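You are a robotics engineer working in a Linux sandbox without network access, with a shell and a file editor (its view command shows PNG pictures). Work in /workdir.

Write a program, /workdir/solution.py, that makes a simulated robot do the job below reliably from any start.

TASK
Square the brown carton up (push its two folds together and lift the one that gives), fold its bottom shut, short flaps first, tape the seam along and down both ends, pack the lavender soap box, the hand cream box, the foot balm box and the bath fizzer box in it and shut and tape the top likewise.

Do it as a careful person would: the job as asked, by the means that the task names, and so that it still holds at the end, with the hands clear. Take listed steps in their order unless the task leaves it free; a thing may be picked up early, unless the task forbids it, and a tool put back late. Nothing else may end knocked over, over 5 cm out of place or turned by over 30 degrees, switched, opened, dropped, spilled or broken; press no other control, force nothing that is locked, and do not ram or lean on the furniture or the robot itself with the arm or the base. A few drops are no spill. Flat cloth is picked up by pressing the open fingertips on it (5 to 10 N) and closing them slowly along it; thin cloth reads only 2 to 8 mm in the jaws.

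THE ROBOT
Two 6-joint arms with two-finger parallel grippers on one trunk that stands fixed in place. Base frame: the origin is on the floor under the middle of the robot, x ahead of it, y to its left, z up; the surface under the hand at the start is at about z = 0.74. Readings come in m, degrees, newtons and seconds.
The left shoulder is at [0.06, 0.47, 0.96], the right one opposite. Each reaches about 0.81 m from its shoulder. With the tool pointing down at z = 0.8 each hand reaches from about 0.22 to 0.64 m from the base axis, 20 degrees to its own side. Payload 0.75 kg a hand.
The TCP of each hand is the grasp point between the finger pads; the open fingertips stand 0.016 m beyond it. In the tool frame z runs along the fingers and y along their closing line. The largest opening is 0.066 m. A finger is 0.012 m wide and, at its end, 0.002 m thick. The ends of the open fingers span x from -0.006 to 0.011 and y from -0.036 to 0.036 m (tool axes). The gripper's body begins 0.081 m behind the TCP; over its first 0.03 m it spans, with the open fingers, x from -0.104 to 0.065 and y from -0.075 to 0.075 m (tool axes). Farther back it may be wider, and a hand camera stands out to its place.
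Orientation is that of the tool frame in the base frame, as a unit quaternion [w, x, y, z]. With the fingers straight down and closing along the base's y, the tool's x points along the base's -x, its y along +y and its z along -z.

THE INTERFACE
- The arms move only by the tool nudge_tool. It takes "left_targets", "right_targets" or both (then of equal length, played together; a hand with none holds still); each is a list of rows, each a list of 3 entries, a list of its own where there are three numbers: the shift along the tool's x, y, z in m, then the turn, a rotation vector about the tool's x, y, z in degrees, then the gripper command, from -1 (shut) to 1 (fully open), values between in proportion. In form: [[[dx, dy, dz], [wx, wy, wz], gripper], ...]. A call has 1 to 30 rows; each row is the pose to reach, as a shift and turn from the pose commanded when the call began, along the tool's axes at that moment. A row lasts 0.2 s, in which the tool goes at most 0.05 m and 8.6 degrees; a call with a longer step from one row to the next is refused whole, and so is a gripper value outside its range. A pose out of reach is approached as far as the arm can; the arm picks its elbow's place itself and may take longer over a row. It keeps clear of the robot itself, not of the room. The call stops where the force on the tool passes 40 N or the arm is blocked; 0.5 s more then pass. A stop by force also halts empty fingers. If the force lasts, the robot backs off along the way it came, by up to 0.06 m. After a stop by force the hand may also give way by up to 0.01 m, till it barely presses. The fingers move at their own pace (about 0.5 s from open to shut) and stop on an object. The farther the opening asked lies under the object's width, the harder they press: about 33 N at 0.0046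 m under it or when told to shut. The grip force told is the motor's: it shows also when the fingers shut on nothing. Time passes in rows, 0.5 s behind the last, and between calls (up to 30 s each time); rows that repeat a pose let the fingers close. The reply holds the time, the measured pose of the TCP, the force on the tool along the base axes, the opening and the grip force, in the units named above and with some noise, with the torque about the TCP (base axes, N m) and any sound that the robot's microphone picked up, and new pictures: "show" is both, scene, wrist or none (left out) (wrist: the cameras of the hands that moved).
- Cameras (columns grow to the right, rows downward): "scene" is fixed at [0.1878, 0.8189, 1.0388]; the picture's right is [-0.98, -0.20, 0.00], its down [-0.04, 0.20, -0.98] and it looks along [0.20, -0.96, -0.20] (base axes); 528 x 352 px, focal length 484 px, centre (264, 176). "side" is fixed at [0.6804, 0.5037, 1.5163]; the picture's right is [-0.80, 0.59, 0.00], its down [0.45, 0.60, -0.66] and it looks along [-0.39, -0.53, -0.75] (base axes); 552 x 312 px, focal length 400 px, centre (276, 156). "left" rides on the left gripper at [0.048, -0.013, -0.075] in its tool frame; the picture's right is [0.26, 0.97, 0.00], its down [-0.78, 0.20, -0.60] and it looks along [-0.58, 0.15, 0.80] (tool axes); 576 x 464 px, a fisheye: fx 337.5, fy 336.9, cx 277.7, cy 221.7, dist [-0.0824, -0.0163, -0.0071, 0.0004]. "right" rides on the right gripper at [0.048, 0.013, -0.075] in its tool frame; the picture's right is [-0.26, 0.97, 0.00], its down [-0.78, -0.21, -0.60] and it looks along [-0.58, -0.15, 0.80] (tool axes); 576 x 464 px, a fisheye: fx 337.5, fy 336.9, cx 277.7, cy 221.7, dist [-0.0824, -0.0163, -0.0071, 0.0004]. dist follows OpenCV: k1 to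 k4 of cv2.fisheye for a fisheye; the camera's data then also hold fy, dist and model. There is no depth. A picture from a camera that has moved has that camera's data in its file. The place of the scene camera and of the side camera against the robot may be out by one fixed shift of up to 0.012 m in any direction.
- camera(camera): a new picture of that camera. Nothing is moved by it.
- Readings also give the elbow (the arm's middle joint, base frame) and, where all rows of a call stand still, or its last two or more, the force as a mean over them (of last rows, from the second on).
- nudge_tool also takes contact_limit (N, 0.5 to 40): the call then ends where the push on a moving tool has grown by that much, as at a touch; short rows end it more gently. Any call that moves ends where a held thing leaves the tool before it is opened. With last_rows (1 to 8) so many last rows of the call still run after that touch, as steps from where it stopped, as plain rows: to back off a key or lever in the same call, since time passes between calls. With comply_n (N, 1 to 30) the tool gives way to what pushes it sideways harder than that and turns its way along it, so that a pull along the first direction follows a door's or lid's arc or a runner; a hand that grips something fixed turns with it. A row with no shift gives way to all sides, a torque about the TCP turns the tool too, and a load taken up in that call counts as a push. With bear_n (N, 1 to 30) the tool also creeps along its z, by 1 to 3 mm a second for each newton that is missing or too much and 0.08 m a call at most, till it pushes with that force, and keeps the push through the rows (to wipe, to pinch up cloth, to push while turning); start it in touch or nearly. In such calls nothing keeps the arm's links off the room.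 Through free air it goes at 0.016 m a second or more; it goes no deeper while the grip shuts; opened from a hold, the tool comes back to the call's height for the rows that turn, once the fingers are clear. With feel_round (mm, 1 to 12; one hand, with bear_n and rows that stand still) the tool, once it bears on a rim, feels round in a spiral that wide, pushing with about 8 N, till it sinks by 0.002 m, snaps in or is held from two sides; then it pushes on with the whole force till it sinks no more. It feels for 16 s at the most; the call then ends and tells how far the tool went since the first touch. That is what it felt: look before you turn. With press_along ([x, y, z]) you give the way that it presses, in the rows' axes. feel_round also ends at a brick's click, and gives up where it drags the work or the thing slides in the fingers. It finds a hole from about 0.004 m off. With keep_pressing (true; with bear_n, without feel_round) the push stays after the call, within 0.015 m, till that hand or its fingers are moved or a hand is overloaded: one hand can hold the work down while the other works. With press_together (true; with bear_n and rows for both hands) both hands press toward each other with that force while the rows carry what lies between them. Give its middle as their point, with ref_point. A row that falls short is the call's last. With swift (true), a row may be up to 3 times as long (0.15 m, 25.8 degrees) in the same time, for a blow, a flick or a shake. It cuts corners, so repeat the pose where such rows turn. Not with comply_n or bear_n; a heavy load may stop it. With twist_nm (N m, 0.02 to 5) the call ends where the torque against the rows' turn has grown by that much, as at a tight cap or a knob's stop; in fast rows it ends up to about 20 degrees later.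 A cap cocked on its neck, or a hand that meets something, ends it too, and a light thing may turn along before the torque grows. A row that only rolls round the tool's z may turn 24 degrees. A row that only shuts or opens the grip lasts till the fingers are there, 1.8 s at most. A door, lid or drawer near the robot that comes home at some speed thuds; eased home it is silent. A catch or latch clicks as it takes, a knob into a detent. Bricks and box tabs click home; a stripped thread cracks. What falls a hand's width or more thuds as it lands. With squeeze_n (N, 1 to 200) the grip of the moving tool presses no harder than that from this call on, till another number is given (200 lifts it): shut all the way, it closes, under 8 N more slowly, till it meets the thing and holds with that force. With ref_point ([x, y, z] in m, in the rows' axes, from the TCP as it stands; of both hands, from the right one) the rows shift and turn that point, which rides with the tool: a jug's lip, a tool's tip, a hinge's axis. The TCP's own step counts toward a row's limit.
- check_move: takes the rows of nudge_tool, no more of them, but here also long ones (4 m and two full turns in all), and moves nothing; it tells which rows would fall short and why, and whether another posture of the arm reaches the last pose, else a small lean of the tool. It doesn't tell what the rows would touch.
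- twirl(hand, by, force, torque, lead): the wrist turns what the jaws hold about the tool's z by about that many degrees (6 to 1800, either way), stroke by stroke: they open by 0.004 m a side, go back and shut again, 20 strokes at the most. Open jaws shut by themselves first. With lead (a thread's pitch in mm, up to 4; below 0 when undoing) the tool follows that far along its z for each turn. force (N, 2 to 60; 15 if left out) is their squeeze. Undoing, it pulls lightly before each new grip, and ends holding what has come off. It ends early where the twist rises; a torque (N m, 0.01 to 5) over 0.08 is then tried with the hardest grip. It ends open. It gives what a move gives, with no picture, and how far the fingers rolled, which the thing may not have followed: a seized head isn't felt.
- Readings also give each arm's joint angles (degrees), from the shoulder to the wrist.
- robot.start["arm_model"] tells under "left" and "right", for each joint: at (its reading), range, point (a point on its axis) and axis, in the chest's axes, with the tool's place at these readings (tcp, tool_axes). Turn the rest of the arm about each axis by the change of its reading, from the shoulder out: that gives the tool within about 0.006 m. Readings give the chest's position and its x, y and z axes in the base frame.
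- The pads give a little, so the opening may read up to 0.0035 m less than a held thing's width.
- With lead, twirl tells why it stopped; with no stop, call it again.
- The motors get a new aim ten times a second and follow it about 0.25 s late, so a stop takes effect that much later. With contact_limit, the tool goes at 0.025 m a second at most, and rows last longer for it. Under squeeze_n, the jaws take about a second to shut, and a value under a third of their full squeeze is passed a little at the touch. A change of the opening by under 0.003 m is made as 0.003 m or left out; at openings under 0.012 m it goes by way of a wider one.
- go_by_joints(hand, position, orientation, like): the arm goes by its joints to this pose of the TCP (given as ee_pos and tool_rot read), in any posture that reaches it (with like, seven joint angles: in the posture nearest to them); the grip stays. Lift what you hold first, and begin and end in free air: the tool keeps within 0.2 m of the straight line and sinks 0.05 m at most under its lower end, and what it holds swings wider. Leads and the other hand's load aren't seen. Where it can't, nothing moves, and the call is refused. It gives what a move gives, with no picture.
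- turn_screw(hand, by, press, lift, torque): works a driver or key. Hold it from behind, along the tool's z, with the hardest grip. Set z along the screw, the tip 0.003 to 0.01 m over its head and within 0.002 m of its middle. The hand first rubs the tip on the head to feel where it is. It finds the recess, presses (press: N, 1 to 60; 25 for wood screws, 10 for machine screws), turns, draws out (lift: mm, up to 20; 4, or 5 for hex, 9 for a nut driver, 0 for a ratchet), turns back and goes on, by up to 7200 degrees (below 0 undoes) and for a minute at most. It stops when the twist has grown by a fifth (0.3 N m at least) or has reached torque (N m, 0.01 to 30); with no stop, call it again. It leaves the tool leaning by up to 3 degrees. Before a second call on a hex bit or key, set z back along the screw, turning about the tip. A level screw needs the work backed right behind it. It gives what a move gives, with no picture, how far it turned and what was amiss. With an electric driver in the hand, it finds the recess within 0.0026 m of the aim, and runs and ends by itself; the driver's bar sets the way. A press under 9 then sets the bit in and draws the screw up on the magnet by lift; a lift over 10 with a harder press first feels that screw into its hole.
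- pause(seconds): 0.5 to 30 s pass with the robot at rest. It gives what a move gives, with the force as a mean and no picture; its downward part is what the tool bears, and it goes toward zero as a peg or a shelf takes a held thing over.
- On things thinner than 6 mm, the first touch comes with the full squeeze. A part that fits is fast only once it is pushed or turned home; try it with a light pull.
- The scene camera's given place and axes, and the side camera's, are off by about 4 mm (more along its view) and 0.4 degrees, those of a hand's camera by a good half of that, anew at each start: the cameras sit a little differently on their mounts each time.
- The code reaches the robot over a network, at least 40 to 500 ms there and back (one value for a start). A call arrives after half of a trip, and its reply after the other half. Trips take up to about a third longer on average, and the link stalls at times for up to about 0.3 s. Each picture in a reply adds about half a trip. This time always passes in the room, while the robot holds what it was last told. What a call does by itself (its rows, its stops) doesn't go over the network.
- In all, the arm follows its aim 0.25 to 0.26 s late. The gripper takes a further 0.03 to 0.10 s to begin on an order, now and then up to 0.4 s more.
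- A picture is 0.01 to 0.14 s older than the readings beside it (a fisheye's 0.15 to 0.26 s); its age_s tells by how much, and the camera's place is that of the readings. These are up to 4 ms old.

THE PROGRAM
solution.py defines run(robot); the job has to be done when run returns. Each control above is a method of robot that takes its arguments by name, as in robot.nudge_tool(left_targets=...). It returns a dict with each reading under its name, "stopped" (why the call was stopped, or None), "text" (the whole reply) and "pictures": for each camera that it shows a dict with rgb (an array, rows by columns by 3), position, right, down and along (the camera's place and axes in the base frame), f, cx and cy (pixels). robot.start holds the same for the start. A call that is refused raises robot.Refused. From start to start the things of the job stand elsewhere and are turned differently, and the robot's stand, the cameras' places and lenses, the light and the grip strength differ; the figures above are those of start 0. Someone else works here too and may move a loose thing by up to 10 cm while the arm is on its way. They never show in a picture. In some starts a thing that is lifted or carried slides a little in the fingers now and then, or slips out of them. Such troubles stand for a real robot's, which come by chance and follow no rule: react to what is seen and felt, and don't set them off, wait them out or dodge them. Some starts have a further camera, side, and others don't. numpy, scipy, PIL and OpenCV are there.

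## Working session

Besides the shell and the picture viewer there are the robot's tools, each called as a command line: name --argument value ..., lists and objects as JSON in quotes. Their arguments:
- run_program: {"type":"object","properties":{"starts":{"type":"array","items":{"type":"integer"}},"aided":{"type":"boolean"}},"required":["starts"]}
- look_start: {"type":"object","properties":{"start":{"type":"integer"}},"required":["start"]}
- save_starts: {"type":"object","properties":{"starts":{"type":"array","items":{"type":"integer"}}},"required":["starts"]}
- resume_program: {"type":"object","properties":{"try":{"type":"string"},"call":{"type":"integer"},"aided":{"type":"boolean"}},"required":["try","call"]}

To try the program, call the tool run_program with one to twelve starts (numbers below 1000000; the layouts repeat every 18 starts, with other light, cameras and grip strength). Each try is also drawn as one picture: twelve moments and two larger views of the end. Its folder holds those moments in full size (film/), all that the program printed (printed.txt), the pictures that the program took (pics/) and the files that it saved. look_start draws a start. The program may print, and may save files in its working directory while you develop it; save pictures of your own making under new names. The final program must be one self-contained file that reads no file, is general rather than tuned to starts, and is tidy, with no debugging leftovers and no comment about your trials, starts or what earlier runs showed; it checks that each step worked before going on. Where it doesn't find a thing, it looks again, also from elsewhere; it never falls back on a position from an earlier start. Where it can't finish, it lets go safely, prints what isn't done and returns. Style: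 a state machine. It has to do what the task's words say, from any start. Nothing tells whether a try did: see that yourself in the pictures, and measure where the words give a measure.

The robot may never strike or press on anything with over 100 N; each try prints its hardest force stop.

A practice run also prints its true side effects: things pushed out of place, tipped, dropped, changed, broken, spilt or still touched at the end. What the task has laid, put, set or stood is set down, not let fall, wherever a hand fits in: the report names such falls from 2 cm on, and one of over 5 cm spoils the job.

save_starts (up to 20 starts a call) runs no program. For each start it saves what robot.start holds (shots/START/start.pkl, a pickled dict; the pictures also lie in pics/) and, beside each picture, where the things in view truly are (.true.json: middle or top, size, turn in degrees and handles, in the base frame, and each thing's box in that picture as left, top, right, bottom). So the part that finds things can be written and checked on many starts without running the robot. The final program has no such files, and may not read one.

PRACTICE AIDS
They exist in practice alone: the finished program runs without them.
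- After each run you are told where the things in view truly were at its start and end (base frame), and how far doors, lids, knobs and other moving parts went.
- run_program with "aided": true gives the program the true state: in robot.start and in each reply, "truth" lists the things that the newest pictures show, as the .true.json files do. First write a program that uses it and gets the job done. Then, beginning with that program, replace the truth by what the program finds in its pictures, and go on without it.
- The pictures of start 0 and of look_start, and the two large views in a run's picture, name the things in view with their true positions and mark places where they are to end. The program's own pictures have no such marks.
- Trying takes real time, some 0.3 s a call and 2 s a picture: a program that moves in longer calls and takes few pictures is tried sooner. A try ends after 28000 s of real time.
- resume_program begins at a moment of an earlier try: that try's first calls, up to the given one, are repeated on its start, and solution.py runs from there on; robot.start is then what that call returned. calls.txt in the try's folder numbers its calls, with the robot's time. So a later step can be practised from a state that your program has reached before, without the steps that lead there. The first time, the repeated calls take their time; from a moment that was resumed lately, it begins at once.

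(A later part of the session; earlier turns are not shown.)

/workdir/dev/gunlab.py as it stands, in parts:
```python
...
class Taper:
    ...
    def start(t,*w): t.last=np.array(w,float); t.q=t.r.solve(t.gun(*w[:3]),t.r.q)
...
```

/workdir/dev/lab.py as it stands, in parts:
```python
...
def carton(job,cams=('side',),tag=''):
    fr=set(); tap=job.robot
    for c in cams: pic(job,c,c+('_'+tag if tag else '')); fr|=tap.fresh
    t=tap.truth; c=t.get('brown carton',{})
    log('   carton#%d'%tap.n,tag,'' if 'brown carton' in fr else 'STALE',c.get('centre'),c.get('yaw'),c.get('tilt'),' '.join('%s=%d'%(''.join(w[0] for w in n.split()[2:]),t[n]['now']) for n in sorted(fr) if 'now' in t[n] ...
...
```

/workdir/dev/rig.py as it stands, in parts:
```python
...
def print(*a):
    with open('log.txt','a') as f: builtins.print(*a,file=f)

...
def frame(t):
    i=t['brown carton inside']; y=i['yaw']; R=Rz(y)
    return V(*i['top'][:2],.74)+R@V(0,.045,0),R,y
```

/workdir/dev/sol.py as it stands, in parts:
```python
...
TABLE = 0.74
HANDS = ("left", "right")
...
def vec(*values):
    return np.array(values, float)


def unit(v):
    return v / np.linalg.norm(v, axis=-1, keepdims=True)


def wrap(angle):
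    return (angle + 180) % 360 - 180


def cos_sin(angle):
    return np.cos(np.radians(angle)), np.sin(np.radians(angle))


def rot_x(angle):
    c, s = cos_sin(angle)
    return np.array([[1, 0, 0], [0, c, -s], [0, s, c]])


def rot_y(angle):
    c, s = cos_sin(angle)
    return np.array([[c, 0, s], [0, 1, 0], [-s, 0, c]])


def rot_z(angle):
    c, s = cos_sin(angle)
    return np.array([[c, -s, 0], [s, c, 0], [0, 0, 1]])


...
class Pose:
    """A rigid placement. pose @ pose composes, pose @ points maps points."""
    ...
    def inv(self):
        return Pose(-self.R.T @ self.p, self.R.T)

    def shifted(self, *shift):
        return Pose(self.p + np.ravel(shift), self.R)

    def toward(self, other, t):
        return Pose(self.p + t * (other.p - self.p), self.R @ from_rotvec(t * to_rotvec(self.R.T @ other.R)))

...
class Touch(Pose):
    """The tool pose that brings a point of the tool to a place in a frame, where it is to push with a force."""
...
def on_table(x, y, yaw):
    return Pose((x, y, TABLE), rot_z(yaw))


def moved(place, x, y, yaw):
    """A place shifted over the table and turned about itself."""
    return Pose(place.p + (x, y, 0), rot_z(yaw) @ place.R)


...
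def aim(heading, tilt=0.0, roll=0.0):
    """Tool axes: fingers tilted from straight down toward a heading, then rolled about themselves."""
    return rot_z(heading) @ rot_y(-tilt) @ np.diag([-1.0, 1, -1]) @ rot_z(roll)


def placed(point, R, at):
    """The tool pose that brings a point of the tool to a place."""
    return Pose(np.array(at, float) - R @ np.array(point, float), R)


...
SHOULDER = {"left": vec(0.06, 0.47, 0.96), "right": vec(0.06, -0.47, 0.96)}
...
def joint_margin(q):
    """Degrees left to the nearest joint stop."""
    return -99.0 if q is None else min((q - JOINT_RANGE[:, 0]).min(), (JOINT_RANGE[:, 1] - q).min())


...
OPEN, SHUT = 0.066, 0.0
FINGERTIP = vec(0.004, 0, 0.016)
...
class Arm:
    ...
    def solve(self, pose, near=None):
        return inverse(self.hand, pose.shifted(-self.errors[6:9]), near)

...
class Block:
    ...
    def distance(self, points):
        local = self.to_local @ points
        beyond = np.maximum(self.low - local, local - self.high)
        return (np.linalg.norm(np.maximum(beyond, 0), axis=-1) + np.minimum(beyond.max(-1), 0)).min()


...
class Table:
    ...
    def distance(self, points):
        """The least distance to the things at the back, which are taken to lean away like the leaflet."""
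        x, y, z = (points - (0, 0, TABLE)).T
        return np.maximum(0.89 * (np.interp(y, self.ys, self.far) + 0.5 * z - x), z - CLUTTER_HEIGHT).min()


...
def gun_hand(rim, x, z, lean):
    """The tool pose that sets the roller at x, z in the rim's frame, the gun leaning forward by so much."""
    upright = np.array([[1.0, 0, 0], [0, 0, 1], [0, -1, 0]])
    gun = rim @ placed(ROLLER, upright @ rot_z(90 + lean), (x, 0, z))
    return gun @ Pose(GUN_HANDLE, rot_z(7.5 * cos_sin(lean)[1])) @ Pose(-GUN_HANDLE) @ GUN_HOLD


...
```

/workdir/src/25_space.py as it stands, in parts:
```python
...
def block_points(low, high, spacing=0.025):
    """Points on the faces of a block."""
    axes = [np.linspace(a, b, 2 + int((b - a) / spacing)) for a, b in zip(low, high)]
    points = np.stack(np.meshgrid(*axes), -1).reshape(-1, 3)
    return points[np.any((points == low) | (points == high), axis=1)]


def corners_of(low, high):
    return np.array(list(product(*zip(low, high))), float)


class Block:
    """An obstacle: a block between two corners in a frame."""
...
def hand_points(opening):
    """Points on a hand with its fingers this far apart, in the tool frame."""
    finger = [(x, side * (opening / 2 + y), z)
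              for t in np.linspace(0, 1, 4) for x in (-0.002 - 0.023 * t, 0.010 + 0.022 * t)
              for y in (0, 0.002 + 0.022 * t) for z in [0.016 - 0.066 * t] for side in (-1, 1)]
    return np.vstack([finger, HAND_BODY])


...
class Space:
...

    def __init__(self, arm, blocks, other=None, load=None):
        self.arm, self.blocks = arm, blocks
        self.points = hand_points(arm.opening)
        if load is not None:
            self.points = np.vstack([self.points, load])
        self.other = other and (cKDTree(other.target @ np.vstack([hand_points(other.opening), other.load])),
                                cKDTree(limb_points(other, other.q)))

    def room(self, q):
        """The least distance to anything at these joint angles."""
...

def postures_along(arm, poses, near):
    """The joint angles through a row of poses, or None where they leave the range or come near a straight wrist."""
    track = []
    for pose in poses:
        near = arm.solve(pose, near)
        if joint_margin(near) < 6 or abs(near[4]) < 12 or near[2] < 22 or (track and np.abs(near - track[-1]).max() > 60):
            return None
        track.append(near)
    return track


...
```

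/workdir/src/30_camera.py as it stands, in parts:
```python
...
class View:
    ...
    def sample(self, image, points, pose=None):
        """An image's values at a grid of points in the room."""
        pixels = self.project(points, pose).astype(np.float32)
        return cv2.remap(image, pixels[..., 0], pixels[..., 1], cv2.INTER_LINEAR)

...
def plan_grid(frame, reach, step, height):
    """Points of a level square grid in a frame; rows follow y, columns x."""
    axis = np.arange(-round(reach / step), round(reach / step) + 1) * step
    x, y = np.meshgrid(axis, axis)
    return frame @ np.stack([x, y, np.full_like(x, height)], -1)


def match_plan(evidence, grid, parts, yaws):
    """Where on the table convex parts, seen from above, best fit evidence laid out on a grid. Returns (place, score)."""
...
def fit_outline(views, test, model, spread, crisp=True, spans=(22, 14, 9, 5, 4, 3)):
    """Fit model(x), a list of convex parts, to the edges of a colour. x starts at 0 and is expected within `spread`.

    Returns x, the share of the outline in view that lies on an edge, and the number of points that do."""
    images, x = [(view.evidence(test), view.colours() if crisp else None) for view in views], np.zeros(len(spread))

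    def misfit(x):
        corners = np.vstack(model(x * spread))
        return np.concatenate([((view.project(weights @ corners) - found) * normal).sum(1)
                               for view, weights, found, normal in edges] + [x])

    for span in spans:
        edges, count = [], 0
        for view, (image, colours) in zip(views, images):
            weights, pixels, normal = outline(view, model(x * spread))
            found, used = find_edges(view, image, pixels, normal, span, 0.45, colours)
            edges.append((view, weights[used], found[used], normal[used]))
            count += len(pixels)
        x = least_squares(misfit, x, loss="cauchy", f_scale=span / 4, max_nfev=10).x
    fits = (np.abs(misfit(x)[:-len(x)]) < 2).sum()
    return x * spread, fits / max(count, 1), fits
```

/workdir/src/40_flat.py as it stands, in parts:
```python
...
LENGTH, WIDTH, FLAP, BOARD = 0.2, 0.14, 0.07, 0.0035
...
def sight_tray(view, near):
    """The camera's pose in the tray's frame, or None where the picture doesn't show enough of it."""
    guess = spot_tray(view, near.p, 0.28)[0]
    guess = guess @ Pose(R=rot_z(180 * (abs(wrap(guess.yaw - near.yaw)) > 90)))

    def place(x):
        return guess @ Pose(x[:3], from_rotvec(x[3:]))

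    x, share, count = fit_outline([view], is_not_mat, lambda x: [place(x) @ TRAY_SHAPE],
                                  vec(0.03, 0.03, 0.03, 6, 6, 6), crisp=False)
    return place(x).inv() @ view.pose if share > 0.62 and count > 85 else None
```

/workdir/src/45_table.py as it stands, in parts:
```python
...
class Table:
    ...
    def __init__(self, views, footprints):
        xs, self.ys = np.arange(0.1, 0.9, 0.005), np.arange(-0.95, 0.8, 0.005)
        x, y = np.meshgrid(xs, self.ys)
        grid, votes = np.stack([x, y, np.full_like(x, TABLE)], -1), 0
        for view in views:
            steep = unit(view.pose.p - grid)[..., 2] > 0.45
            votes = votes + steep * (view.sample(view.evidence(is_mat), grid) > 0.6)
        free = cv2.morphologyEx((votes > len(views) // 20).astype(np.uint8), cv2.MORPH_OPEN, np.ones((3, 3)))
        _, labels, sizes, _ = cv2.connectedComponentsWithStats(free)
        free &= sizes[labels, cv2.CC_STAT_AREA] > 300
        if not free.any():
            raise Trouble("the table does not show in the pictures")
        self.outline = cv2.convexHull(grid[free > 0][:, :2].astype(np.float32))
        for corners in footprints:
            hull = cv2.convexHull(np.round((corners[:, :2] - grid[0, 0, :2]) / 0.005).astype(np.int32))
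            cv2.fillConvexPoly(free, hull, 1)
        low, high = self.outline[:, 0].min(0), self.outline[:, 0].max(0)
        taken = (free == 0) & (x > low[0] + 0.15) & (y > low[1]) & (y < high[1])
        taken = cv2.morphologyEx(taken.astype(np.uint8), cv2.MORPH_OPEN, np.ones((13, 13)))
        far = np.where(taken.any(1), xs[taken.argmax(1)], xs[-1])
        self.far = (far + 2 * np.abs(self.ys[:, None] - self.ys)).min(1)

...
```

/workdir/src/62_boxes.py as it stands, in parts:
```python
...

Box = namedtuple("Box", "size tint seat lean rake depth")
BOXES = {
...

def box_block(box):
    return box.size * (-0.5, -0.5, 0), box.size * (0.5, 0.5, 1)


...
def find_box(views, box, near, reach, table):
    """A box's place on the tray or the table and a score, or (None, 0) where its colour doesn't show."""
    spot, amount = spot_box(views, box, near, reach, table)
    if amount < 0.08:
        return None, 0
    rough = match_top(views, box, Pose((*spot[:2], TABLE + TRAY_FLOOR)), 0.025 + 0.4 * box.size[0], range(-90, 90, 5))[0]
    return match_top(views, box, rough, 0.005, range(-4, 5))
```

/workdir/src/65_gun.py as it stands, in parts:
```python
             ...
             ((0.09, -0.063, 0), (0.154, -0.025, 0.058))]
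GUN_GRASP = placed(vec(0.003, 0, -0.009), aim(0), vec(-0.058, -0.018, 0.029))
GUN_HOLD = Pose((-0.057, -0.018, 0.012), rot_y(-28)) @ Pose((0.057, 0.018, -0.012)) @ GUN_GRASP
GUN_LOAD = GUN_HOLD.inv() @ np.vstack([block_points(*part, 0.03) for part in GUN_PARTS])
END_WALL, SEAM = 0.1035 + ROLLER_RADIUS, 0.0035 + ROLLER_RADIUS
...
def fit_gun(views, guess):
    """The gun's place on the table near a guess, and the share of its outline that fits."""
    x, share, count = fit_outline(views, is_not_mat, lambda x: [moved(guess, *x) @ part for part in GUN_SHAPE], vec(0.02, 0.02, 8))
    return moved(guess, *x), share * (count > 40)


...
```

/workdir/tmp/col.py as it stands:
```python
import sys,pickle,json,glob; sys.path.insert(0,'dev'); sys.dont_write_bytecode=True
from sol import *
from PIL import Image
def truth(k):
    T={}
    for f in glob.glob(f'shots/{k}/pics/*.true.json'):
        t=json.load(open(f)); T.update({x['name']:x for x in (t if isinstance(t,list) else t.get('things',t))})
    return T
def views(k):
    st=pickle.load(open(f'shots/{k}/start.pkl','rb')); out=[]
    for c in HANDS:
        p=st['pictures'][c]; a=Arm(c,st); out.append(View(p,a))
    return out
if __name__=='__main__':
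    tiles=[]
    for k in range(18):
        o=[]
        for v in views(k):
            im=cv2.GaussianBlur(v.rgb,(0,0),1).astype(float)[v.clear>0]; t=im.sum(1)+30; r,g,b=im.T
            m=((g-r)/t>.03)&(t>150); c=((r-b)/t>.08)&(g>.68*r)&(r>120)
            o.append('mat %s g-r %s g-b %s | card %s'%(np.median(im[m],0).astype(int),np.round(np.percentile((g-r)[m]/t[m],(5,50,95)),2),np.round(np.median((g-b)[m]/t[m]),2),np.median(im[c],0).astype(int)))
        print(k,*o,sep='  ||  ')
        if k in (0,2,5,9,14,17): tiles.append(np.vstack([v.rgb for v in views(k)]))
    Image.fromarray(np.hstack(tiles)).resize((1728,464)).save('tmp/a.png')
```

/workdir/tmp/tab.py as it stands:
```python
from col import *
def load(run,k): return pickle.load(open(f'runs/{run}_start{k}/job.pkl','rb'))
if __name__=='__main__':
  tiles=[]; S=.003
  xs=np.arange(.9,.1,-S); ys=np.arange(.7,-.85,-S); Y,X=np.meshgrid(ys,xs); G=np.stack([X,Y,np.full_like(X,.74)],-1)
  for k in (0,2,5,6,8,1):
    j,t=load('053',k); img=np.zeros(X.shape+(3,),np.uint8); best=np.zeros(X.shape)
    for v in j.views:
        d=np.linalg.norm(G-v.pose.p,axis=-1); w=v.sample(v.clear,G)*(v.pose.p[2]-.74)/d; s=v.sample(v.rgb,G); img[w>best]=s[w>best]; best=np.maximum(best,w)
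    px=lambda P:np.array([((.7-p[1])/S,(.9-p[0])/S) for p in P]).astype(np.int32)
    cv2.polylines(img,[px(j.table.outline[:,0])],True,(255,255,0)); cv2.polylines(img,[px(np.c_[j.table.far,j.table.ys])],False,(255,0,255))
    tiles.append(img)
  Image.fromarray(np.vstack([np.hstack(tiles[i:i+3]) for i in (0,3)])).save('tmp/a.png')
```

```bash
cd /workdir; cat runs/*/log.txt | grep '^   [!R]' | sed -E 's/^   ! [0-9]+ //; s/[-0-9.]+/N/g' | cut -c1-260 | sort | uniq -c | sort -rn | head -24; grep -A3 -E 'th1[356]0|110|back' runs/050_start1/log.txt | grep -E '^#|box#' | head -14 | cut -c1-200; cat runs/025_start1/log.txt | cut -c1-150 | head -40
```

```text
     11 heard: rip
      8 ['stops so far: N, the hardest at N N']
      4 right hand out of reach, approached as far as the arm can: row N (row N: the arm would meet the robot's body; short by N m and N degrees)
      4 heard: rip, rip
      4 ['stops so far: N, the hardest at N N', 'stopped in row N (right hand): the force on the tool passed its limit at N N (the readings are from after the stop); the commanded pose is now the measured one']
      3 stopped in row N (right hand): the held thing left the tool; the commanded pose is now the measured one
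      3 stopped in row N (right hand): the force on the tool passed its limit at N N (the readings are from after the stop); the commanded pose is now the measured one
      3 heard: snap
      2 stopped in row N (left hand): the held thing left the tool; the commanded pose is now the measured one
      2 right hand out of reach, approached as far as the arm can: row N (row N: joint N at its end (N is at the shoulder); short by N m and N degrees)
      1 right hand out of reach, approached as far as the arm can: row N (row N: the arm can't take that pose from this posture; short by N m and N degrees) | heard: rip
      1 right hand out of reach, approached as far as the arm can: row N (row N: joint N at its end (N is at the shoulder); short by N m and N degrees) | heard: rip, snap
      1 left hand out of reach, approached as far as the arm can: row N (row N: the arm would meet the other arm; short by N m and N degrees)
      1    REFUSED N go_by_joints it found no way there; nothing moved
#509 t=960.9 110 l e[11.7 -2.9  8.5] 1.6° F[ 3.5 -3.5  4.9] w54.6 r e[-8.2 13.   9.7] 1.0° F[-2.9  1.3  5.4] w54.1
   box#510 [ 0.342 -0.056  0.792] yaw -20.1 up [ 0.    -0.003  1.   ] rms 0.9 bbf=90 btf=-80 bw=91 ftf=-78 lbf=89 ltf=108 lw=88 rbf=89 rtf=104 rw=88
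#511 t=963.4 th130 l e[12.6  0.1  7.5] 1.8° F[3.2 1.7 5.5] w36.3 r e[-10.4  16.4   9.6] 1.4° F[-2.3  3.6  3.9] w37.2
   box#512 [ 0.341 -0.056  0.792] yaw -20.2 up [-0.001  0.002  1.   ] rms 0.9 bbf=90 btf=-80 bw=91 fbf=90 lbf=89 ltf=136 lw=88 rbf=89 rtf=123 rw=88
#513 t=965.7 th150 l e[16.6  0.6  7.4] 1.7° F[ 4.1 -0.6  7.3] w25.1 r e[-11.2  16.3   7. ] 1.5° F[-6.9 -1.1  3.7] w26.0
   box#514 [ 0.341 -0.056  0.792] yaw -20.1 up [-0.     0.002  1.   ] rms 0.9 bbf=90 btf=-80 bw=91 fbf=90 lbf=89 ltf=152 lw=88 rbf=89 rtf=149 rw=88
#515 t=967.6 th160 l e[22.3  0.1  8.4] 2.6° F[ 7.  -1.3  6.4] w18.3 r e[-16.8  20.7   8.1] 2.0° F[-9.2 -0.3  7.4] w18.7
   box#516 [ 0.342 -0.055  0.792] yaw -19.6 up [-0.     0.002  1.   ] rms 0.9 bbf=90 btf=-80 bw=91 fbf=90 lbf=89 ltf=153 lw=88 rbf=89 rtf=149 rw=88
#519 t=978.2 back l e[-2.   3.  -3.5] 0.7° F[ 0.1 -0.5 -3.2] w53.9 r e[ 1.3 -0.7 -2.5] 0.6° F[ 1.3  1.4 -3.7] w53.7
   box#520 [ 0.341 -0.056  0.792] yaw -19.3 up [ 0.001 -0.003  1.   ] rms 0.9 bbf=90 btf=-80 bw=91 ftf=-78 lbf=89 ltf=92 lw=88 rbf=89 rtf=89 rw=88
#537 t=1016.1 back l e[ 4.7  0.7 -1.6] 0.5° F[ 4.9 -4.4 -1.2] w0.0 r e[-3.3 -2.3 -5.2] 1.2° F[ 0.9  1.7 -3.1] w0.0
   box#538 [ 0.339 -0.06   0.792] yaw -18.6 up [ 0.003 -0.     1.   ] rms 1.0 bbf=90 btf=29 bw=91 fbf=90 ftf=30 ltf=92 lw=88 rbf=89 rtf=89 rw=88
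   box#540 [ 0.339 -0.06   0.792] yaw -18.6 up [ 0.003 -0.     1.   ] rms 1.0 bbf=90 btf=29 bw=91 fbf=90 ftf=30 ltf=92 lw=88 rbf=89 rtf=89 rw=88
resumed popped 75
#76 t=180.5 sprung l e[-0.4 -0.   5.4] 0.5° F[-8.5  9.1 11.2] w0.0 r e[ 3.  -3.3 -1.9] 0.9° F[ 4.7  1.5 -3.2] w66.0
    tips [-86.989  -0.425   2.468] [262.746   4.017 128.76 ]
   carton#77 sprung  [0.448, -0.052, 0.742] -105.0 0 bbf=0 btf=0 bw=139 fbf=0 lbf=0 ltf=0 lw=41 rbf=0 rtf=0 rw=41
#79 t=186.6 caged l e[-0.2 -0.2  5.4] 0.4° F[-8.4  8.  12. ] w0.0 r e[ 7.7 -3.2  6.4] 1.4° F[ 0.1 -0.8  2.2] w66.0
    tips [-86.859  -0.185   2.458] [170.124   8.86  108.496]
   carton#80 caged  [0.448, -0.052, 0.742] -105.0 0 bbf=0 btf=0 bw=139 fbf=0 lbf=0 ltf=0 lw=41 rbf=0 rtf=0 rw=41
#81 t=191.3 94 l e[16.9 12.6  4.7] 3.0° F[6.3 1.4 3. ] w0.0 r e[20.1 -7.8 28.1] 4.5° F[-3.9 -7.2 19.1] w66.0
    tips [-87.038   0.006   2.375] [ 50.247   4.599 148.764]
   carton#82 94  [0.448, -0.053, 0.743] -105.0 0 bbf=0 btf=0 bw=87 fbf=0 lbf=0 ltf=0 lw=92 rbf=0 rtf=0 rw=92
#83 t=195.0 alone l e[-1.  -3.1 -9.6] 1.0° F[ 1.2  0.1 -2.3] w0.0 r e[20.1 -6.5 27.4] 4.7° F[-1.5 -3.7 17.7] w66.0
    tips [-253.87    -0.398  240.477] [ 48.937   4.292 148.223]
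   carton#84 alone  [0.448, -0.053, 0.742] -105.0 0 bbf=0 btf=0 bw=87 fbf=0 ftf=0 lbf=0 ltf=0 lw=92 rbf=0 rtf=0 rw=92
#85 t=197.5 112 l e[-0.9 -2.8 -7.5] 0.9° F[ 1.  -0.7 -2.1] w0.0 r e[12.5  5.  22.3] 4.0° F[-0.9  1.   9.2] w66.0
    tips [-254.218   -0.304  242.543] [ -4.14    4.059 129.48 ]
   carton#86 112  [0.448, -0.053, 0.742] -105.0 0 bbf=0 btf=0 bw=59 fbf=0 lbf=0 ltf=0 lw=120 rbf=0 rtf=0 rw=120
felt 118.97218058029935
#87 t=200.0 135 l e[-1.2 -2.7 -6.2] 1.0° F[-0.1  0.3 -2.1] w0.0 r e[19.4 -3.9 29.6] 4.1° F[-9.2 -8.9 19.1] w66.0
    tips [-254.27    -0.702  243.852] [-29.394  18.244 108.733]
   carton#88 135  [0.461, -0.052, 0.742] -105.0 0 bbf=0 btf=0 bw=45 fbf=0 ftf=0 lbf=0 ltf=0 lw=135 rbf=0 rtf=0 rw=135
felt 133.39237690123093
   box#92 [ 0.451 -0.065  0.814] yaw -106.6 up [ 0.003 -1.    -0.001] rms 0.9 bbf=0 btf=0 bw=89 fbf=0 ftf=0 lbf=0 ltf=0 lw=90 rbf=0 rtf=0 rw=90
SNAP turn call 93 t 212.9
ends up [ 0.003  0.001 -1.   ]
#103 t=242.2 squeezed l e[18.4 17.1  2. ] 3.2° F[-0.1  8.1  2.6] w0.0 r e[  7.  -11.4  -2.9] 2.0° F[-5.3 -7.9  2.3] w66.0
#105 t=247.1 half l e[-1.3  0.2  2.9] 0.9° F[-4.7  3.8  0.1] w0.0 r e[ 2.9 -0.6  1.7] 1.1° F[-4.7 -1.1  0.6] w66.0
   box#106 [ 0.435 -0.058  0.812] yaw -107.5 up [-0.067 -0.998 -0.003] rms 5.1 bbf=0 btf=0 bw=103 fbf=1 lbf=0 ltf=0 lw=76 rbf=0 rtf=0 rw=76
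   ! 107 stopped in row 15 (right hand): the force on the tool passed its limit at 44 N (the readings are from after the stop); the commanded pose is 
#107 t=251.6 down l e[ 1.8 -0.4  2.1] 1.4° F[-0.5 -1.2  2.9] w0.0 r e[ 5.  -0.7 -1. ] 1.6° F[ 0.2 -1.7  4.7] w64.2
   box#108 [ 0.437 -0.057  0.811] yaw -107.5 up [-0.079 -0.997 -0.001] rms 6.1 bbf=3 btf=0 bw=105 fbf=1 lbf=0 ltf=0 lw=74 rbf=0 rtf=0 rw=74
   box#111 [ 0.443 -0.076  0.804] yaw -108.8 up [-0.372 -0.926 -0.063] rms 16.1 bbf=1 btf=0 bw=132 fbf=1 lbf=0 ltf=0 lw=47 rbf=0 rtf=0 rw=47
SNAP flaps call 112 t 257.3
```

```bash
cd /workdir; cat > tmp/q.py <<'E'
from tab import *
np.set_printoptions(precision=0,suppress=True,linewidth=170)
j,t=load('053',1); r=j.right
for z in (.8445,.9115):
  for x,y,yaw in ((.345,-.06,160),(.345,-.06,180),(.43,-.08,160),(.43,-.12,180)):
    U=Pose((x,y,z),rot_z(yaw)); o=[]; q=None
    for s in ((-.135,-.04,-3),(-.1,.016,-3),(0,.016,-3),(.125,.016,-3),(.13,0,35),(.125,-.02,66),(.1155,-.04,66),(.1155,-.04,40)):
        P=gun_hand(U,*s); q=r.solve(P,q); o.append('%s %.0f'%(q[2:] if q is not None else None,1e3*STAND.distance(P@np.vstack([GUN_LOAD,HAND_BODY]))))
    print(z,x,y,yaw,*o,sep='|')
E
python3 tmp/q.py; grep -E '^#' runs/052_start1/log.txt | cut -c1-120 | tail -12; cat runs/041_start1/log.txt | cut -c1-150 | head -30
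```

```text
0.8445|0.345|-0.06|160|[88. 72. 43. 90.] 283|[ 89.  65.  43. 101.] 251|[104.  68.  31. 102.] 158|[114.  60.  14. 118.] 43|[115.  86. -38.  71.] 49|[109.  75. -67.  66.] 23|[110.  73. -68.  70.] 19|[119.  74. -44.  81.] 34
0.8445|0.345|-0.06|180|[58. 63. 64. 97.] 300|[ 63.  62.  64. 101.] 266|[91. 67. 54. 94.] 167|[114.  72.  41.  92.] 45|[137.  46. -17.  97.] 50|[142.  51. -66.  87.] 23|[142.  48. -69.  91.] 19|[142.  33. -31. 109.] 35
0.8445|0.43|-0.08|160|[ 63.  64.  52. 101.] 368|[ 67.  60.  52. 107.] 336|[ 89.  65.  41. 103.] 242|[106.  67.  26. 106.] 125|[118.  73. -26.  76.] 118|[118.  63. -62.  73.] 39|[118.  60. -63.  77.] 19|[122.  58. -34.  90.] 96
0.8445|0.43|-0.12|180|None 385|[ 33.  59.  79. 109.] 351|[78. 64. 67. 93.] 251|[107.  69.  56.  87.] 127|[142. 135.  16.  -4.] 118|[157. 209.  68. -82.] 39|[156. 205.  73. -79.] 19|[148. 164.  29. -37.] 108
0.9115|0.345|-0.06|160|[ 80.  62.  48. 105.] 285|[ 79.  55.  49. 116.] 265|[ 95.  52.  37. 121.] 179|[105.  32.  23. 147.] 94|[108. -79.  39. 230.] 92|[ 107. -100.   65.  235.] 85|[ 109. -103.   65.  239.] 69|[114. -92.  42. 243.] 77
0.9115|0.345|-0.06|180|[ 47.  59.  70. 108.] 302|[ 50.  57.  71. 113.] 279|[ 81.  60.  59. 107.] 187|[104.  59.  46. 109.] 95|[128. 103. -13.  39.] 93|[140.  58. -57.  72.] 86|[141.  54. -59.  78.] 69|[135.  57. -19.  82.] 79
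0.9115|0.43|-0.08|160|[ 53.  57.  58. 113.] 370|[ 54.  53.  59. 120.] 346|[ 79.  54.  47. 118.] 256|[ 97.  48.  32. 127.] 151|[111. 100. -25.  46.] 157|[116.  69. -57.  61.] 106|[118.  65. -58.  66.] 86|[117.  77. -29.  67.] 141
0.9115|0.43|-0.12|180|None 387|None 361|[ 67.  60.  72. 105.] 265|[ 98.  62.  61. 100.] 152|[133.  70.  12.  63.] 158|[154.  36. -50.  84.] 106|[155.  30. -54.  90.] 86|[142. -37. -13. 165.] 142
#569 lifted err [-3.  1.  0.] extra [ 0.  -1.4  6.3] w 21.8 [ 39.   8. 102.  67.  32. 103.]
#571 t=1076.1  l e[ 8.3 -7.4 31. ] 3.5° F[-1.4  2.8 26.3] w66.0 r e[  0.2  -2.7 -11.8] 1.9° F[ 2.1  2.2 -3.1] w21.8
#571 reheld err [-3.  0.  0.] extra [ 0.  -1.4  6.3] w 21.8 [ 39.   8. 102.  67.  32. 103.]
#577 top err [-0.  0.  1.] extra [-2.  -2.9  6.3] w 21.8 [ 44.   4. 107.  68.  26. 105.]
#579 top err [2. 0. 1.] extra [-1.4 -2.4  6.3] w 21.8 [ 50.   1. 110.  68.  21. 107.]
#580 top err [-1.  1.  2.] extra [-1.4 -2.4  6.3] w 21.8 [ 55.  -1. 113.  67.  17. 109.]
#587 leaned err [-0.  1. -2.] extra [0.5 0.9 1.7] w 21.8 [110.  36. 103.  76. -71.  60.]
#590 in err [10. -4. -7.] extra [0.5 0.9 1.7] w 21.8 [108.  35. 106.  74. -70.  62.]
#593 pressed err [12. -2.  1.] extra [ 0.5 -1.3  1.3] w 21.8 [108.  33. 107.  74. -70.  61.]
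#598 mid err [10. -0. -3.] extra [ 0.5 -4.  -5.8] w 21.8 [108.  36. 106.  73. -71.  63.]
#603 down err [ 10.  -0. -18.] extra [ 0.5 -8.  -8. ] w 21.8 [108.  38. 106.  72. -71.  66.]
#609 off err [ -1. -12.  -4.] extra [ 0.5 -8.  -8. ] w 22.7 [ 91.   8. 119.  76. -35.  86.]
resumed down 304
#305 t=588.4 a l e[ 9.8 -8.2 46.6] 5.4° F[-0.6  2.  19. ] w0.0 r e[ 3.9 -1.4 -3.9] 1.3° F[ 2.2 -2.9 -2. ] w21.8
     roller [127.767  -0.325  -4.929] psi -82 axis [-0.011  1.    -0.018] [110.  11. 141.  51. -68.  76.]
   carton#306 a  [0.367, 0.03, 0.861] -179.0 90 bbf=90 btf=3 bw=91 fbf=91 ftf=0 ltf=0 lw=88 rbf=98 rw=88
#307 t=590.9 k0 l e[ 9.9 -8.2 46.6] 5.4° F[ 0.6  0.7 18.1] w0.0 r e[-8.1 -0.8 -5.2] 2.4° F[-4.  -1.9 -4.5] w22.0
     roller [110.668   2.974  -7.684] psi -81 axis [ 0.024  1.    -0.009] [108.  11. 140.  50. -66.  75.]
   carton#308 k0  [0.367, 0.03, 0.861] -179.0 90 bbf=90 btf=3 bw=91 fbf=91 ftf=0 ltf=0 lw=88 rbf=98 rw=88
#309 t=593.2 k1 l e[ 9.9 -8.2 46.6] 5.4° F[-0.1  1.6 18. ] w0.0 r e[-6.1 -0.1 -5.6] 2.8° F[-3.6  4.6 -8.9] w22.2
     roller [109.681   3.705  -0.685] psi -81 axis [ 0.022  1.    -0.022] [107.   9. 141.  50. -65.  74.]
   carton#310 k1  [0.367, 0.03, 0.861] -179.0 90 bbf=90 btf=3 bw=91 fbf=91 ftf=0 ltf=0 lw=88 rbf=98 rw=88
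#311 t=595.4 k2 l e[ 9.9 -8.2 46.6] 5.4° F[-0.4  1.3 18.3] w0.0 r e[-5.7  0.1 -7.4] 3.0° F[-4.5  4.5 -9.3] w22.2
     roller [109.441   3.071   5.127] psi -80 axis [ 0.015  1.    -0.024] [107.   7. 141.  50. -64.  73.]
   carton#312 k2  [0.367, 0.03, 0.861] -179.0 90 bbf=90 btf=3 bw=91 fbf=91 ftf=0 ltf=0 lw=88 rbf=98 rw=88
   ! 313 heard: rip
#313 t=598.2 k3 l e[ 9.9 -8.2 46.6] 5.4° F[-0.6  1.4 18.5] w0.0 r e[-6.1 -0.5 -4.7] 2.4° F[-2.7 -2.3 -1.2] w22.2
     roller [108.63    2.595  -7.239] psi -81 axis [ 0.017  1.    -0.015] [108.  11. 140.  50. -67.  76.]
   carton#314 k3  [0.367, 0.03, 0.861] -179.0 90 bbf=90 btf=3 bw=91 fbf=91 ftf=0 ltf=0 lw=88 rbf=98 rw=88
#315 t=601.2 k4 l e[ 9.9 -8.3 46.5] 5.4° F[-0.5  1.5 17.7] w0.0 r e[-3.7 -0.2 -0.7] 1.9° F[-2.8 -1.4 -1.1] w22.4
     roller [106.099   5.61  -25.533] psi -79 axis [ 0.034  0.999 -0.02 ] [107.  13. 141.  49. -67.  80.]
   carton#316 k4  [0.367, 0.03, 0.861] -179.0 90 bbf=90 btf=3 bw=91 fbf=91 ftf=0 ltf=0 lw=88 rbf=98 rw=88
#317 t=603.7 k5 l e[ 9.9 -8.3 46.5] 5.4° F[ 0.2  1.1 17.8] w0.0 r e[-2.3 -0.2 -1.3] 1.6° F[-2.4  0.3 -1.7] w22.4
     roller [104.949   8.103 -43.45 ] psi -77 axis [ 0.042  0.999 -0.011] [106.  14. 141.  48. -67.  82.]
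   carton#318 k5  [0.367, 0.03, 0.861] -179.0 90 bbf=90 btf=3 bw=91 fbf=91 ftf=0 ltf=0 lw=88 rbf=98 rw=88
SNAP down call 319 t 605.5
#320 t=607.4 off l e[ 9.9 -8.3 46.6] 5.4° F[-1.7  1.5 18.7] w0.0 r e[ 4.6 -0.2 -7.3] 1.2° F[-1.   2.7 -9.8] w22.4
     roller [131.978  -2.29  -43.12 ] psi -76 axis [-0.024  1.    -0.018] [109.  12. 142.  49. -66.  83.]
   carton#321 off  [0.367, 0.029, 0.861] -179.0 90 bbf=90 btf=3 bw=91 fbf=91 ftf=0 ltf=0 lw=88 rbf=98 rw=88
```

```bash
cd /workdir
python3 - <<'E'
p='/workdir/src/25_space.py'; s=open(p).read()
s=s.replace('''    def __init__(self, arm, blocks, other=None, load=None):
        self.arm, self.blocks = arm, blocks
        self.points = hand_points(arm.opening)
        if load is not None:
            self.points = np.vstack([self.points, load])
''','''    def __init__(self, arm, blocks, points, other=None):
        self.arm, self.blocks, self.points = arm, blocks, points
''')
a=s.index('def postures_along')
s=s[:a]+'''def comfort(track):
    """How well postures keep off the joints' stops, a stretched elbow and a straight wrist: under 0 is too near."""
    if any(q is None for q in track) or np.abs(np.diff(track, axis=0)).max(initial=0) > 70:
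        return -1.0
    return min(min((joint_margin(q) - 6) / 6, (q[2] - 22) / 16, (abs(q[4]) - 12) / 4) for q in track)


def best_track(arm, poses):
    """The joint angles through a row of poses in the better of the wrist's two postures; None if neither will do."""
    q, tracks = arm.solve(poses[0]), []
    if q is None:
        return None
    for near in sorted((q, np.r_[q[:3], wrap(q[3] + 180), -q[4], wrap(q[5] + 180)]), key=lambda q: abs(q[3])):
        track = []
        for pose in poses:
            near = arm.solve(pose, near)
            if near is None:
                return None
            track.append(near)
        if comfort(track) >= 0:
            tracks.append(track)
    return max(tracks, key=lambda track: min(comfort(track), 1) - np.abs(track)[:, 3].max() / 90, default=None)


def easiest(options, ease):
    """The first option with an ease of 1 or more, else the one with the most; None if none is over 0."""
    best, most = None, 0
    for option in options:
        value = ease(option)
        if value >= 1:
            return option
        if value > most:
            best, most = option, value
    return best


def slide_way(start, goal, room):
    """Places through which a thing can be slid from start to goal with room all round; None if there are none."""
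    rng, least = np.random.default_rng(0), min(0.012, room(start) - 0.004, room(goal) - 0.004)
    for spread in np.linspace(0, 0.07, 150):
        stops = [start, moved(start.toward(goal, rng.uniform(0, 1) ** 2), *rng.normal(0, spread, 2), 0), goal]
        way = [a.toward(b, t) for a, b in zip(stops, stops[1:]) for t in np.linspace(0, 1, 6)[1:]]
        if all(room(place) > least for place in way):
            return way
    return None
'''
open(p,'w').write(s)

p='/workdir/src/30_camera.py'; s=open(p).read()
s=s.replace('''    Returns x, the share of the outline in view that lies on an edge, and the number of points that do."""''','''    Returns x, the share of the outline in view that lies on an edge, and the number of its points in view."""''')
s=s.replace("return x * spread, fits / max(count, 1), fits","return x * spread, fits / max(count, 1), count")
open(p,'w').write(s)
p='/workdir/src/40_flat.py'; s=open(p).read()
s=s.replace("share > 0.62 and count > 85","share > 0.62 and share * count > 85")
open(p,'w').write(s)
p='/workdir/src/45_table.py'; s=open(p).read()
s=s.replace('''        grid, votes = np.stack([x, y, np.full_like(x, TABLE)], -1), 0
        for view in views:
            steep = unit(view.pose.p - grid)[..., 2] > 0.45
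            votes = votes + steep * (view.sample(view.evidence(is_mat), grid) > 0.6)
        free = cv2.morphologyEx((votes > len(views) // 20).astype(np.uint8), cv2.MORPH_OPEN, np.ones((3, 3)))
''','''        grid, votes, looks = np.stack([x, y, np.full_like(x, TABLE)], -1), 0, 0
        for view in views:
            steep = unit(view.pose.p - grid)[..., 2] > 0.45
            votes = votes + steep * (view.sample(view.evidence(is_mat), grid) > 0.6)
            looks = looks + steep * view.sample(view.clear, grid).astype(int)
        free = cv2.morphologyEx((votes > looks // 8).astype(np.uint8), cv2.MORPH_OPEN, np.ones((3, 3)))
''')
s=s.replace('''            cv2.fillConvexPoly(free, hull, 1)
''','''            cv2.fillConvexPoly(free, hull, 1)
            cv2.polylines(free, [hull], True, 1, 4)
''')
s=s.replace("(y > low[1]) & (y < high[1])","(y > low[1]) & (y < high[1]) & (looks > 1)")
s=s.replace('''        low, high = self.outline''','''        low, high = self.outline''')
open(p,'w').write(s)

p='/workdir/src/62_boxes.py'; s=open(p).read()
a=s.index('Box = namedtuple'); b=s.index('def box_block')
s=s[:a]+'''def is_pink(r, g, b):
    return np.minimum(np.minimum(r - g, r - b) - 0.05, b - g + 0.005) / 0.03


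def is_purple(r, g, b):
    return np.minimum(np.minimum(r - g - 0.01, b - g - 0.02), b - r + 0.015) / 0.02


def is_green(r, g, b):
    return np.minimum(g - r - 0.09, g - b - 0.04) / 0.03


def is_yellow(r, g, b):
    return np.minimum(g - b - 0.15, r - g + 0.02) / 0.04


Box = namedtuple("Box", "size tint seat lean rake depth")
BOXES = {"hand cream box": Box(vec(0.115, 0.036, 0.034), is_pink, (0, -0.044, 0), 17, 10, 0.012),
         "lavender soap box": Box(vec(0.082, 0.054, 0.03), is_purple, (-0.056, 0.02, 90), -21, 7, 0.015),
         "foot balm box": Box(vec(0.072, 0.044, 0.028), is_green, (0.056, 0.021, 90), 21, 7, 0.015),
         "bath fizzer box": Box(vec(0.052, 0.052, 0.05), is_yellow, (0.0025, 0.021, 90), 0, 7, 0.016)}


def box_grasp(box):
    return placed(FINGERTIP, aim(0) @ rot_y(-box.rake), (0, 0, box.size[2] - box.depth))


def box_seat(rim, box):
    """The tool pose that sets a box's lower edge down just over the carton's floor."""
    x, y, yaw = box.seat
    edge = vec(0, np.sign(box.lean) * box.size[1] / 2, 0)
    return rim @ placed(edge, rot_z(yaw) @ rot_x(-box.lean), vec(x, y, FLOOR + 0.003) + rot_z(yaw) @ edge) @ box_grasp(box)


'''+s[b:].replace("amount < 0.08","amount < 0.05")
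open(p,'w').write(s)

p='/workdir/src/65_gun.py'; s=open(p).read()
s=s.replace("return moved(guess, *x), share * (count > 40)","return moved(guess, *x), share * (count > 50)")
s=s.replace('''GUN_GRASP = placed(vec(0.003, 0, -0.009), aim(0), vec(-0.058, -0.018, 0.029))
GUN_HOLD = Pose((-0.057, -0.018, 0.012), rot_y(-28)) @ Pose((0.057, 0.018, -0.012)) @ GUN_GRASP
''','''GUN_GRASP = Pose((-0.049, -0.018, 0.021), aim(0))
GUN_PIVOT = vec(-0.051, -0.018, 0.013)
GUN_HOLD = Pose(GUN_PIVOT, rot_y(-28)) @ Pose(-GUN_PIVOT) @ GUN_GRASP
''')
open(p,'w').write(s)
E
cat > src/60_carton.py <<'E'


# ------------------------------------------------------ the squared carton
# Its frame, the rim, lies in the middle of the opening that is worked on: z points out of it, x along the length.
# Flaps 0 and 2 are the long ones, at +y and -y; 1 and 3 the short ones, at -x and +x. Their angles grow inward.

BODY, FLOOR = vec(0.1035, 0.0735, 0.101), -0.0955
ON_FLAPS, ON_BOTTOM = 0.1715, 0.1045  # from the rim to the carton's other end
LYING = Pose((0, -BODY[2] / 2, BODY[1]), rot_x(90))  # the bottom's rim in the frame of the flat carton


class Carton:
    def __init__(self, rim, depth, angles=(0, 0, 0, 0), skew=0.0):
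        self.rim, self.depth, self.angles, self.skew = rim, depth, np.array(angles, float), skew

    def at(self, rim):
        return Carton(rim, self.depth, self.angles)

    def facing(self, yaw):
        """The same carton, its frame turned half round if that is nearer to a yaw."""
        if abs(wrap(self.rim.yaw - yaw)) <= 90:
            return self
        return Carton(self.rim @ Pose(R=rot_z(180)), self.depth, np.roll(self.angles, 2))

    def hinge(self, k):
        """A flap's frame in the rim's: x along its hinge, z toward its edge, y out of its outer face."""
        return Pose(R=rot_z(90 * k)) @ Pose((0, LENGTH / 2, -BOARD) if k % 2 else (0, WIDTH / 2, 0), rot_x(self.angles[k]))

    def pieces(self):
        """The body and the flaps, each as a frame in the rim's and two corners."""
        flaps = [(self.hinge(k), (-half, 0, 0), (half, BOARD, FLAP)) for k, half in enumerate((0.097, 0.067) * 2)]
        return [(Pose(), (-BODY[0], -BODY[1], -self.depth), (BODY[0], BODY[1], 0))] + flaps

    def parts(self):
        c, s = cos_sin(self.skew)
        shear, side = np.array([[1, s, 0], [0, c, 0], [0, 0, 1]]), vec(0, BODY[1], 0)
        return [self.rim @ ((frame @ corners_of(low, high) + side) @ shear.T - side) for frame, low, high in self.pieces()]

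    def points(self):
        return self.rim @ np.vstack([frame @ block_points(low, high, 0.04) for frame, low, high in self.pieces()])

    def blocks(self):
        return [Block(self.rim @ frame, low, high) for frame, low, high in self.pieces()]

    def fit(self, views, skew=3.0):
        """The carton near this one that best fits the views, the share of its outline that does, and that outline's length."""
        def varied(x):
            return Carton(moved(self.rim, *x[:3]), self.depth, self.angles + x[4:], self.skew + x[3])

        x, share, count = fit_outline(views, is_card, lambda x: varied(x).parts(), vec(0.015, 0.015, 6, skew, 10, 10, 10, 10))
        return varied(x), share, count

    def search(self, views, skew=3.0):
        """Like fit, for a carton that may stand anywhere near by."""
        middle = self.rim @ vec(0, 0, -self.depth / 2)
        grid = plan_grid(on_table(*middle[:2], 0), 0.36, 0.006, middle[2] - TABLE)
        evidence = np.mean([view.sample(view.evidence(is_card), grid) for view in views], axis=0)
        place = match_plan(evidence, grid, [self.parts()[0] - middle], range(-90, 90, 6))[0]
        rim = place @ Pose(-middle * (1, 1, 0) - (0, 0, TABLE)) @ self.rim
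        tries = [Carton(moved(rim, x, y, yaw), self.depth, self.angles, self.skew).fit(views, skew)
                 for x, y, yaw in ((0, 0, 0), (0.025, 0, 0), (0, 0.025, 0), (0, -0.025, 0), (0, 0, 25), (0, 0, -25))]
        return max(tries, key=lambda fit: fit[1])

    def squared(self):
        """This carton with its frame in the middle again and its slight skew left out."""
        return self.at(self.rim @ Pose((BODY[1] * cos_sin(self.skew)[1], 0, 0)))

    def pinch(self, k, lean, roll):
        """The tool pose, in the rim's frame, that takes a flap by its edge."""
        return self.hinge(k) @ Pose((0, BOARD / 2, FLAP - 0.011), aim(0, lean, roll))


def standing(place, depth):
    """The rim of a carton that stands at a place on the table."""
    return Pose((*place.p[:2], TABLE + depth), rot_z(place.yaw))


def tumbled(carton, axle, R, lift):
    """The rim of a carton that is turned about a point of its own, which stays over its place, just off the table."""
    rim = placed(axle, R, carton.rim @ axle)
    return rim.shifted(0, 0, TABLE + lift - np.vstack(carton.at(rim).parts())[:, 2].min())
E
cat > src/61_touches.py <<'E'


# ------------------------------------------------------------ the touches
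# Each function gives the touch of one hand in one piece of work, for some stage of that work. A plan is a list of
# (hand, points of the hand, poses): the poses that the work takes a hand through, for finding a place to do it in.

BACK_CORNER, FRONT_CORNER = vec(-0.002, 0, 0.016), vec(0.010, 0, 0.016)
SIDE = {"left": -1, "right": 1}


def both(touch, frame, *stages):
    return [[touch(frame, hand, *stage) for stage in stages] for hand in HANDS]


def plan_for(openings, paths):
    return [(hand, hand_points(opening), path) for hand, opening, path in zip(HANDS, openings, paths)]


def foremost(R, direction):
    """The corner of a fingertip that meets a surface first."""
    return max((BACK_CORNER, FRONT_CORNER), key=lambda corner: (R @ corner) @ direction)


def dragging(way, point, R, force):
    """A shut hand comes down on a point of a thing, presses on it and takes it along a way."""
    spots = [place @ point for place in way]
    pulls = [vec(0, 0, -force) + 0.35 * force * unit(b - a + 1e-9) for a, b in zip(spots, spots[1:])]
    R = R @ rot_y(5)
    return ([Touch(Pose(), FINGERTIP, R, spots[0] + (0, 0, 0.065)), Touch(Pose(), FINGERTIP, R, spots[0] + (0, 0, 0.008)),
             Touch(Pose(), FINGERTIP, R, spots[0], (0, 0, -force))]
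            + [Touch(Pose(), FINGERTIP, R, spot, pull) for spot, pull in zip(spots[1:], pulls)])


# Squaring, in the flat carton's frame. `near` is where the left hand has found the near fold.

def backstop(flat, x, z, push=0, press=0):
    """The left fingertips behind the near fold."""
    return Touch(flat, (0.004, 0.002, 0.016), aim(0, 41, -90), (x, 0, z), (push, 0, -press))


def poke(flat, x, z, push=0, press=0):
    """The right fingertips against the far fold."""
    return Touch(flat, BACK_CORNER, aim(180, 36), (x, 0, z), (-push, 0, -press))


def far_fold(near, angle):
    """The far fold's x and z when the end walls stand at an angle."""
    return vec(near + LENGTH, BOARD) + WIDTH * np.array(cos_sin(angle))


def lift_fold(flat, near, angle, force):
    at = far_fold(near, angle)
    return poke(flat, *at, *force * unit(at - (near, BOARD)))


UPPER_FINGER = vec(0.004, 0.034, 0.016)


def straddle(flat, near, angle, push=0, press=0, back=0.0, up=0.0):
    """The right hand astride the far fold, one finger on top of the carton."""
    x, z = far_fold(near, angle) + (back - np.interp(angle, (68, 90), (0.071, 0.058)), BOARD + up)
    return Touch(flat, UPPER_FINGER, aim(180, 22, 90), (x, 0, z), (-push, 0, -press))


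def squaring_plan(flat):
    left = [backstop(flat, x, z) for x, z in ((-0.112, 0.03), (-0.112, 0.003), (-0.085, 0.003), (-0.16, 0.09))]
    right = [poke(flat, 0.25, 0.03), poke(flat, 0.25, 0.007)] + [lift_fold(flat, -0.09, a, 0) for a in (30, 60, 90, 35)]
    return plan_for((SHUT, OPEN), (left, right + [straddle(flat, -0.09, a) for a in (40, 70, 94, 115, 136)][:0])) + [
        ("right", hand_points(OPEN), [straddle(flat, -0.09, a) for a in (40, 70, 94, 115, 136)])]


def standing_up(carton, lean, roll):
    """The right hand takes the upper bottom flap of the lying carton and swings it up."""
    hold, axle = carton.pinch(0, lean, roll), vec(0, 0, -BODY[2] / 2)
    rims = [tumbled(carton, axle, carton.rim.R @ rot_x(-a), 0.015) for a in range(10, 91, 10)]
    rims = [carton.rim] + rims + [rims[-1].shifted(0, 0, -0.017)]
    return [carton.rim @ hold @ Pose((0, 0, -0.04))] + [rim @ hold for rim in rims], rims[-1]


# The flaps, in the rim's frame, which has its x toward the robot and so its y toward the robot's right.

def crease(rim, hand, angle, radius, opening, off=0.0, force=0):
    """One finger pushes a short flap in; the other stays outside the wall, so that shutting them creases it."""
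    end, (c, s) = -SIDE[hand], cos_sin(angle)
    R = aim(90 + 90 * end, np.interp(angle, (0, 90), (14, 5)), 90) @ rot_y(-10)
    normal = vec(end * c, 0, s)
    at = vec(end * (LENGTH / 2 - radius * s), -0.018 * np.sign(R[1, 0]), radius * c - BOARD) + (0.0045 + off) * normal
    return Touch(rim, (0, -end * np.sign(R[0, 1]) * opening / 2, 0.016), R, at, -force * normal)


def fold(rim, hand, angle, radius, off=0.0, force=0):
    """The fingertips push a long flap over from its outer side."""
    side, (c, s) = SIDE[hand], cos_sin(angle)
    R, normal = aim(90 if side < 0 else -55, np.interp(angle, (-80, -20), (60, 42))), vec(0, side * c, s)
    if side > 0:
        radius = min(radius, np.interp(angle, (45, 90), (0.1, 0.035)))
    at = vec(0.069 if side < 0 else 0.035, side * (WIDTH / 2 - radius * s), radius * c) + (BOARD + off) * normal
    return Touch(rim, foremost(R, -normal), R, at - (0.016 * (side < 0) * (angle < 80), 0, 0), -force * normal)


def hold_seam(rim, twist, tip, force):
    """The open left hand turns about one fingertip till the other stands on the second long flap."""
    R, finger = rot_z(twist) @ rot_y(-tip) @ aim(90, 42), FRONT_CORNER + (0, 0.034, 0)
    touch = Touch(rim, finger, R, (0.035, -0.027, BOARD), (0, 0, -force))
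    touch.point = finger if tip else FRONT_CORNER
    return touch


def hold_down(rim, height, force=0):
    """The left hand on the carton's edge, beside the way of the tape gun."""
    return Touch(rim, FRONT_CORNER, aim(90, 48), (0, -0.06, BOARD + height), (0, 0, -force))


def closing_plan(rim, spread):
    short = both(crease, rim, (0, 0.055, 0.054, 0.015), (90, 0.04, 0.054), (150, 0.035, 0.02))
    first = -85 if spread else -5
    left, right = both(fold, rim, (first, 0.1, 0.015), (first, 0.055, 0.015), (0, 0.055), (90, 0.043))
    left += [hold_seam(rim, 42, 0, 0), hold_seam(rim, 42, 0, 0).shifted(0, 0, 0.07), hold_down(rim, 0)]
    return plan_for((0.054, 0.054), short) + plan_for((OPEN, SHUT), (left, right))


def spread(rim, hand, angle, radius=0.05, off=0.0, force=0):
    """The fingertips push a long flap outward from its inner side."""
    side, (c, s) = SIDE[hand], cos_sin(angle)
    normal = vec(0, side * c, -s)
    corner = BACK_CORNER + (0.012 * np.clip((angle - 90) / 30, 0, 1), 0, 0)
    at = vec(0, side * (WIDTH / 2 + radius * s), radius * c) - (0.001 + off) * normal
    return Touch(rim, corner, aim(-90 * side, 15, 180), at, force * normal)


def spreading_plan(rim):
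    return plan_for((OPEN, OPEN), both(spread, rim, (0, 0.105, 0.012), (0,), (90,), (150,)))


FLIP_AXLE = vec(0, 0, -0.0425)


def flipped(carton, angle, lift):
    return tumbled(carton, FLIP_AXLE, carton.rim.R @ rot_y(-angle), lift)


def flip(carton, hand, angle, lift, gap=0.0, force=0):
    """The carton is squeezed between the hands; it turns on the left fingertip as the right hand rolls."""
    side, rim = SIDE[hand], flipped(carton, angle, lift)
    if hand == "left":
        rim, R = placed(FLIP_AXLE, carton.rim.R, rim @ FLIP_AXLE), aim(90, 55)
    else:
        R = np.array([[0.0, -1, 0], [0, 0, -1], [1, 0, 0]]) @ rot_y(np.interp(angle, (60, 180), (5, 35)))
    return Touch(rim, BACK_CORNER, R, FLIP_AXLE + (0, side * (BODY[1] + gap), 0), (0, -side * force, 0))


def flipping_plan(carton):
    return plan_for((SHUT, OPEN), both(flip, carton, (0, 0, 0.03), *[(a, 0.02) for a in range(0, 181, 45)], (180, 0, 0.04)))
E
cat > tmp/q.py <<'E'
from tab import *
np.set_printoptions(precision=3,suppress=True,linewidth=170)
print(aim(0,41,-90)[2,1],aim(180,22,90)[2,1],-aim(90,42)[0,1],np.linalg.det(np.array([[0.0, -1, 0], [0, 0, -1], [1, 0, 0]])))
U=Pose((.345,-.06,.8445),rot_z(158))
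for h in HANDS: t=crease(U,h,90,.04,.054); print(h,t.R[:,0]@unit(SHOULDER[h]-U.p),U.inv()@t.p,U.inv()@(t@t.point))
E
tmp/build.sh; python3 tmp/q.py
```

```text
-0.6560590289905073 0.374606593415912 1.0 1.0
left 0.5741584604287648 [0.088 0.015 0.014] [0.06  0.018 0.001]
right 0.8998982251929919 [-0.088 -0.015  0.014] [-0.06  -0.018  0.001]
```

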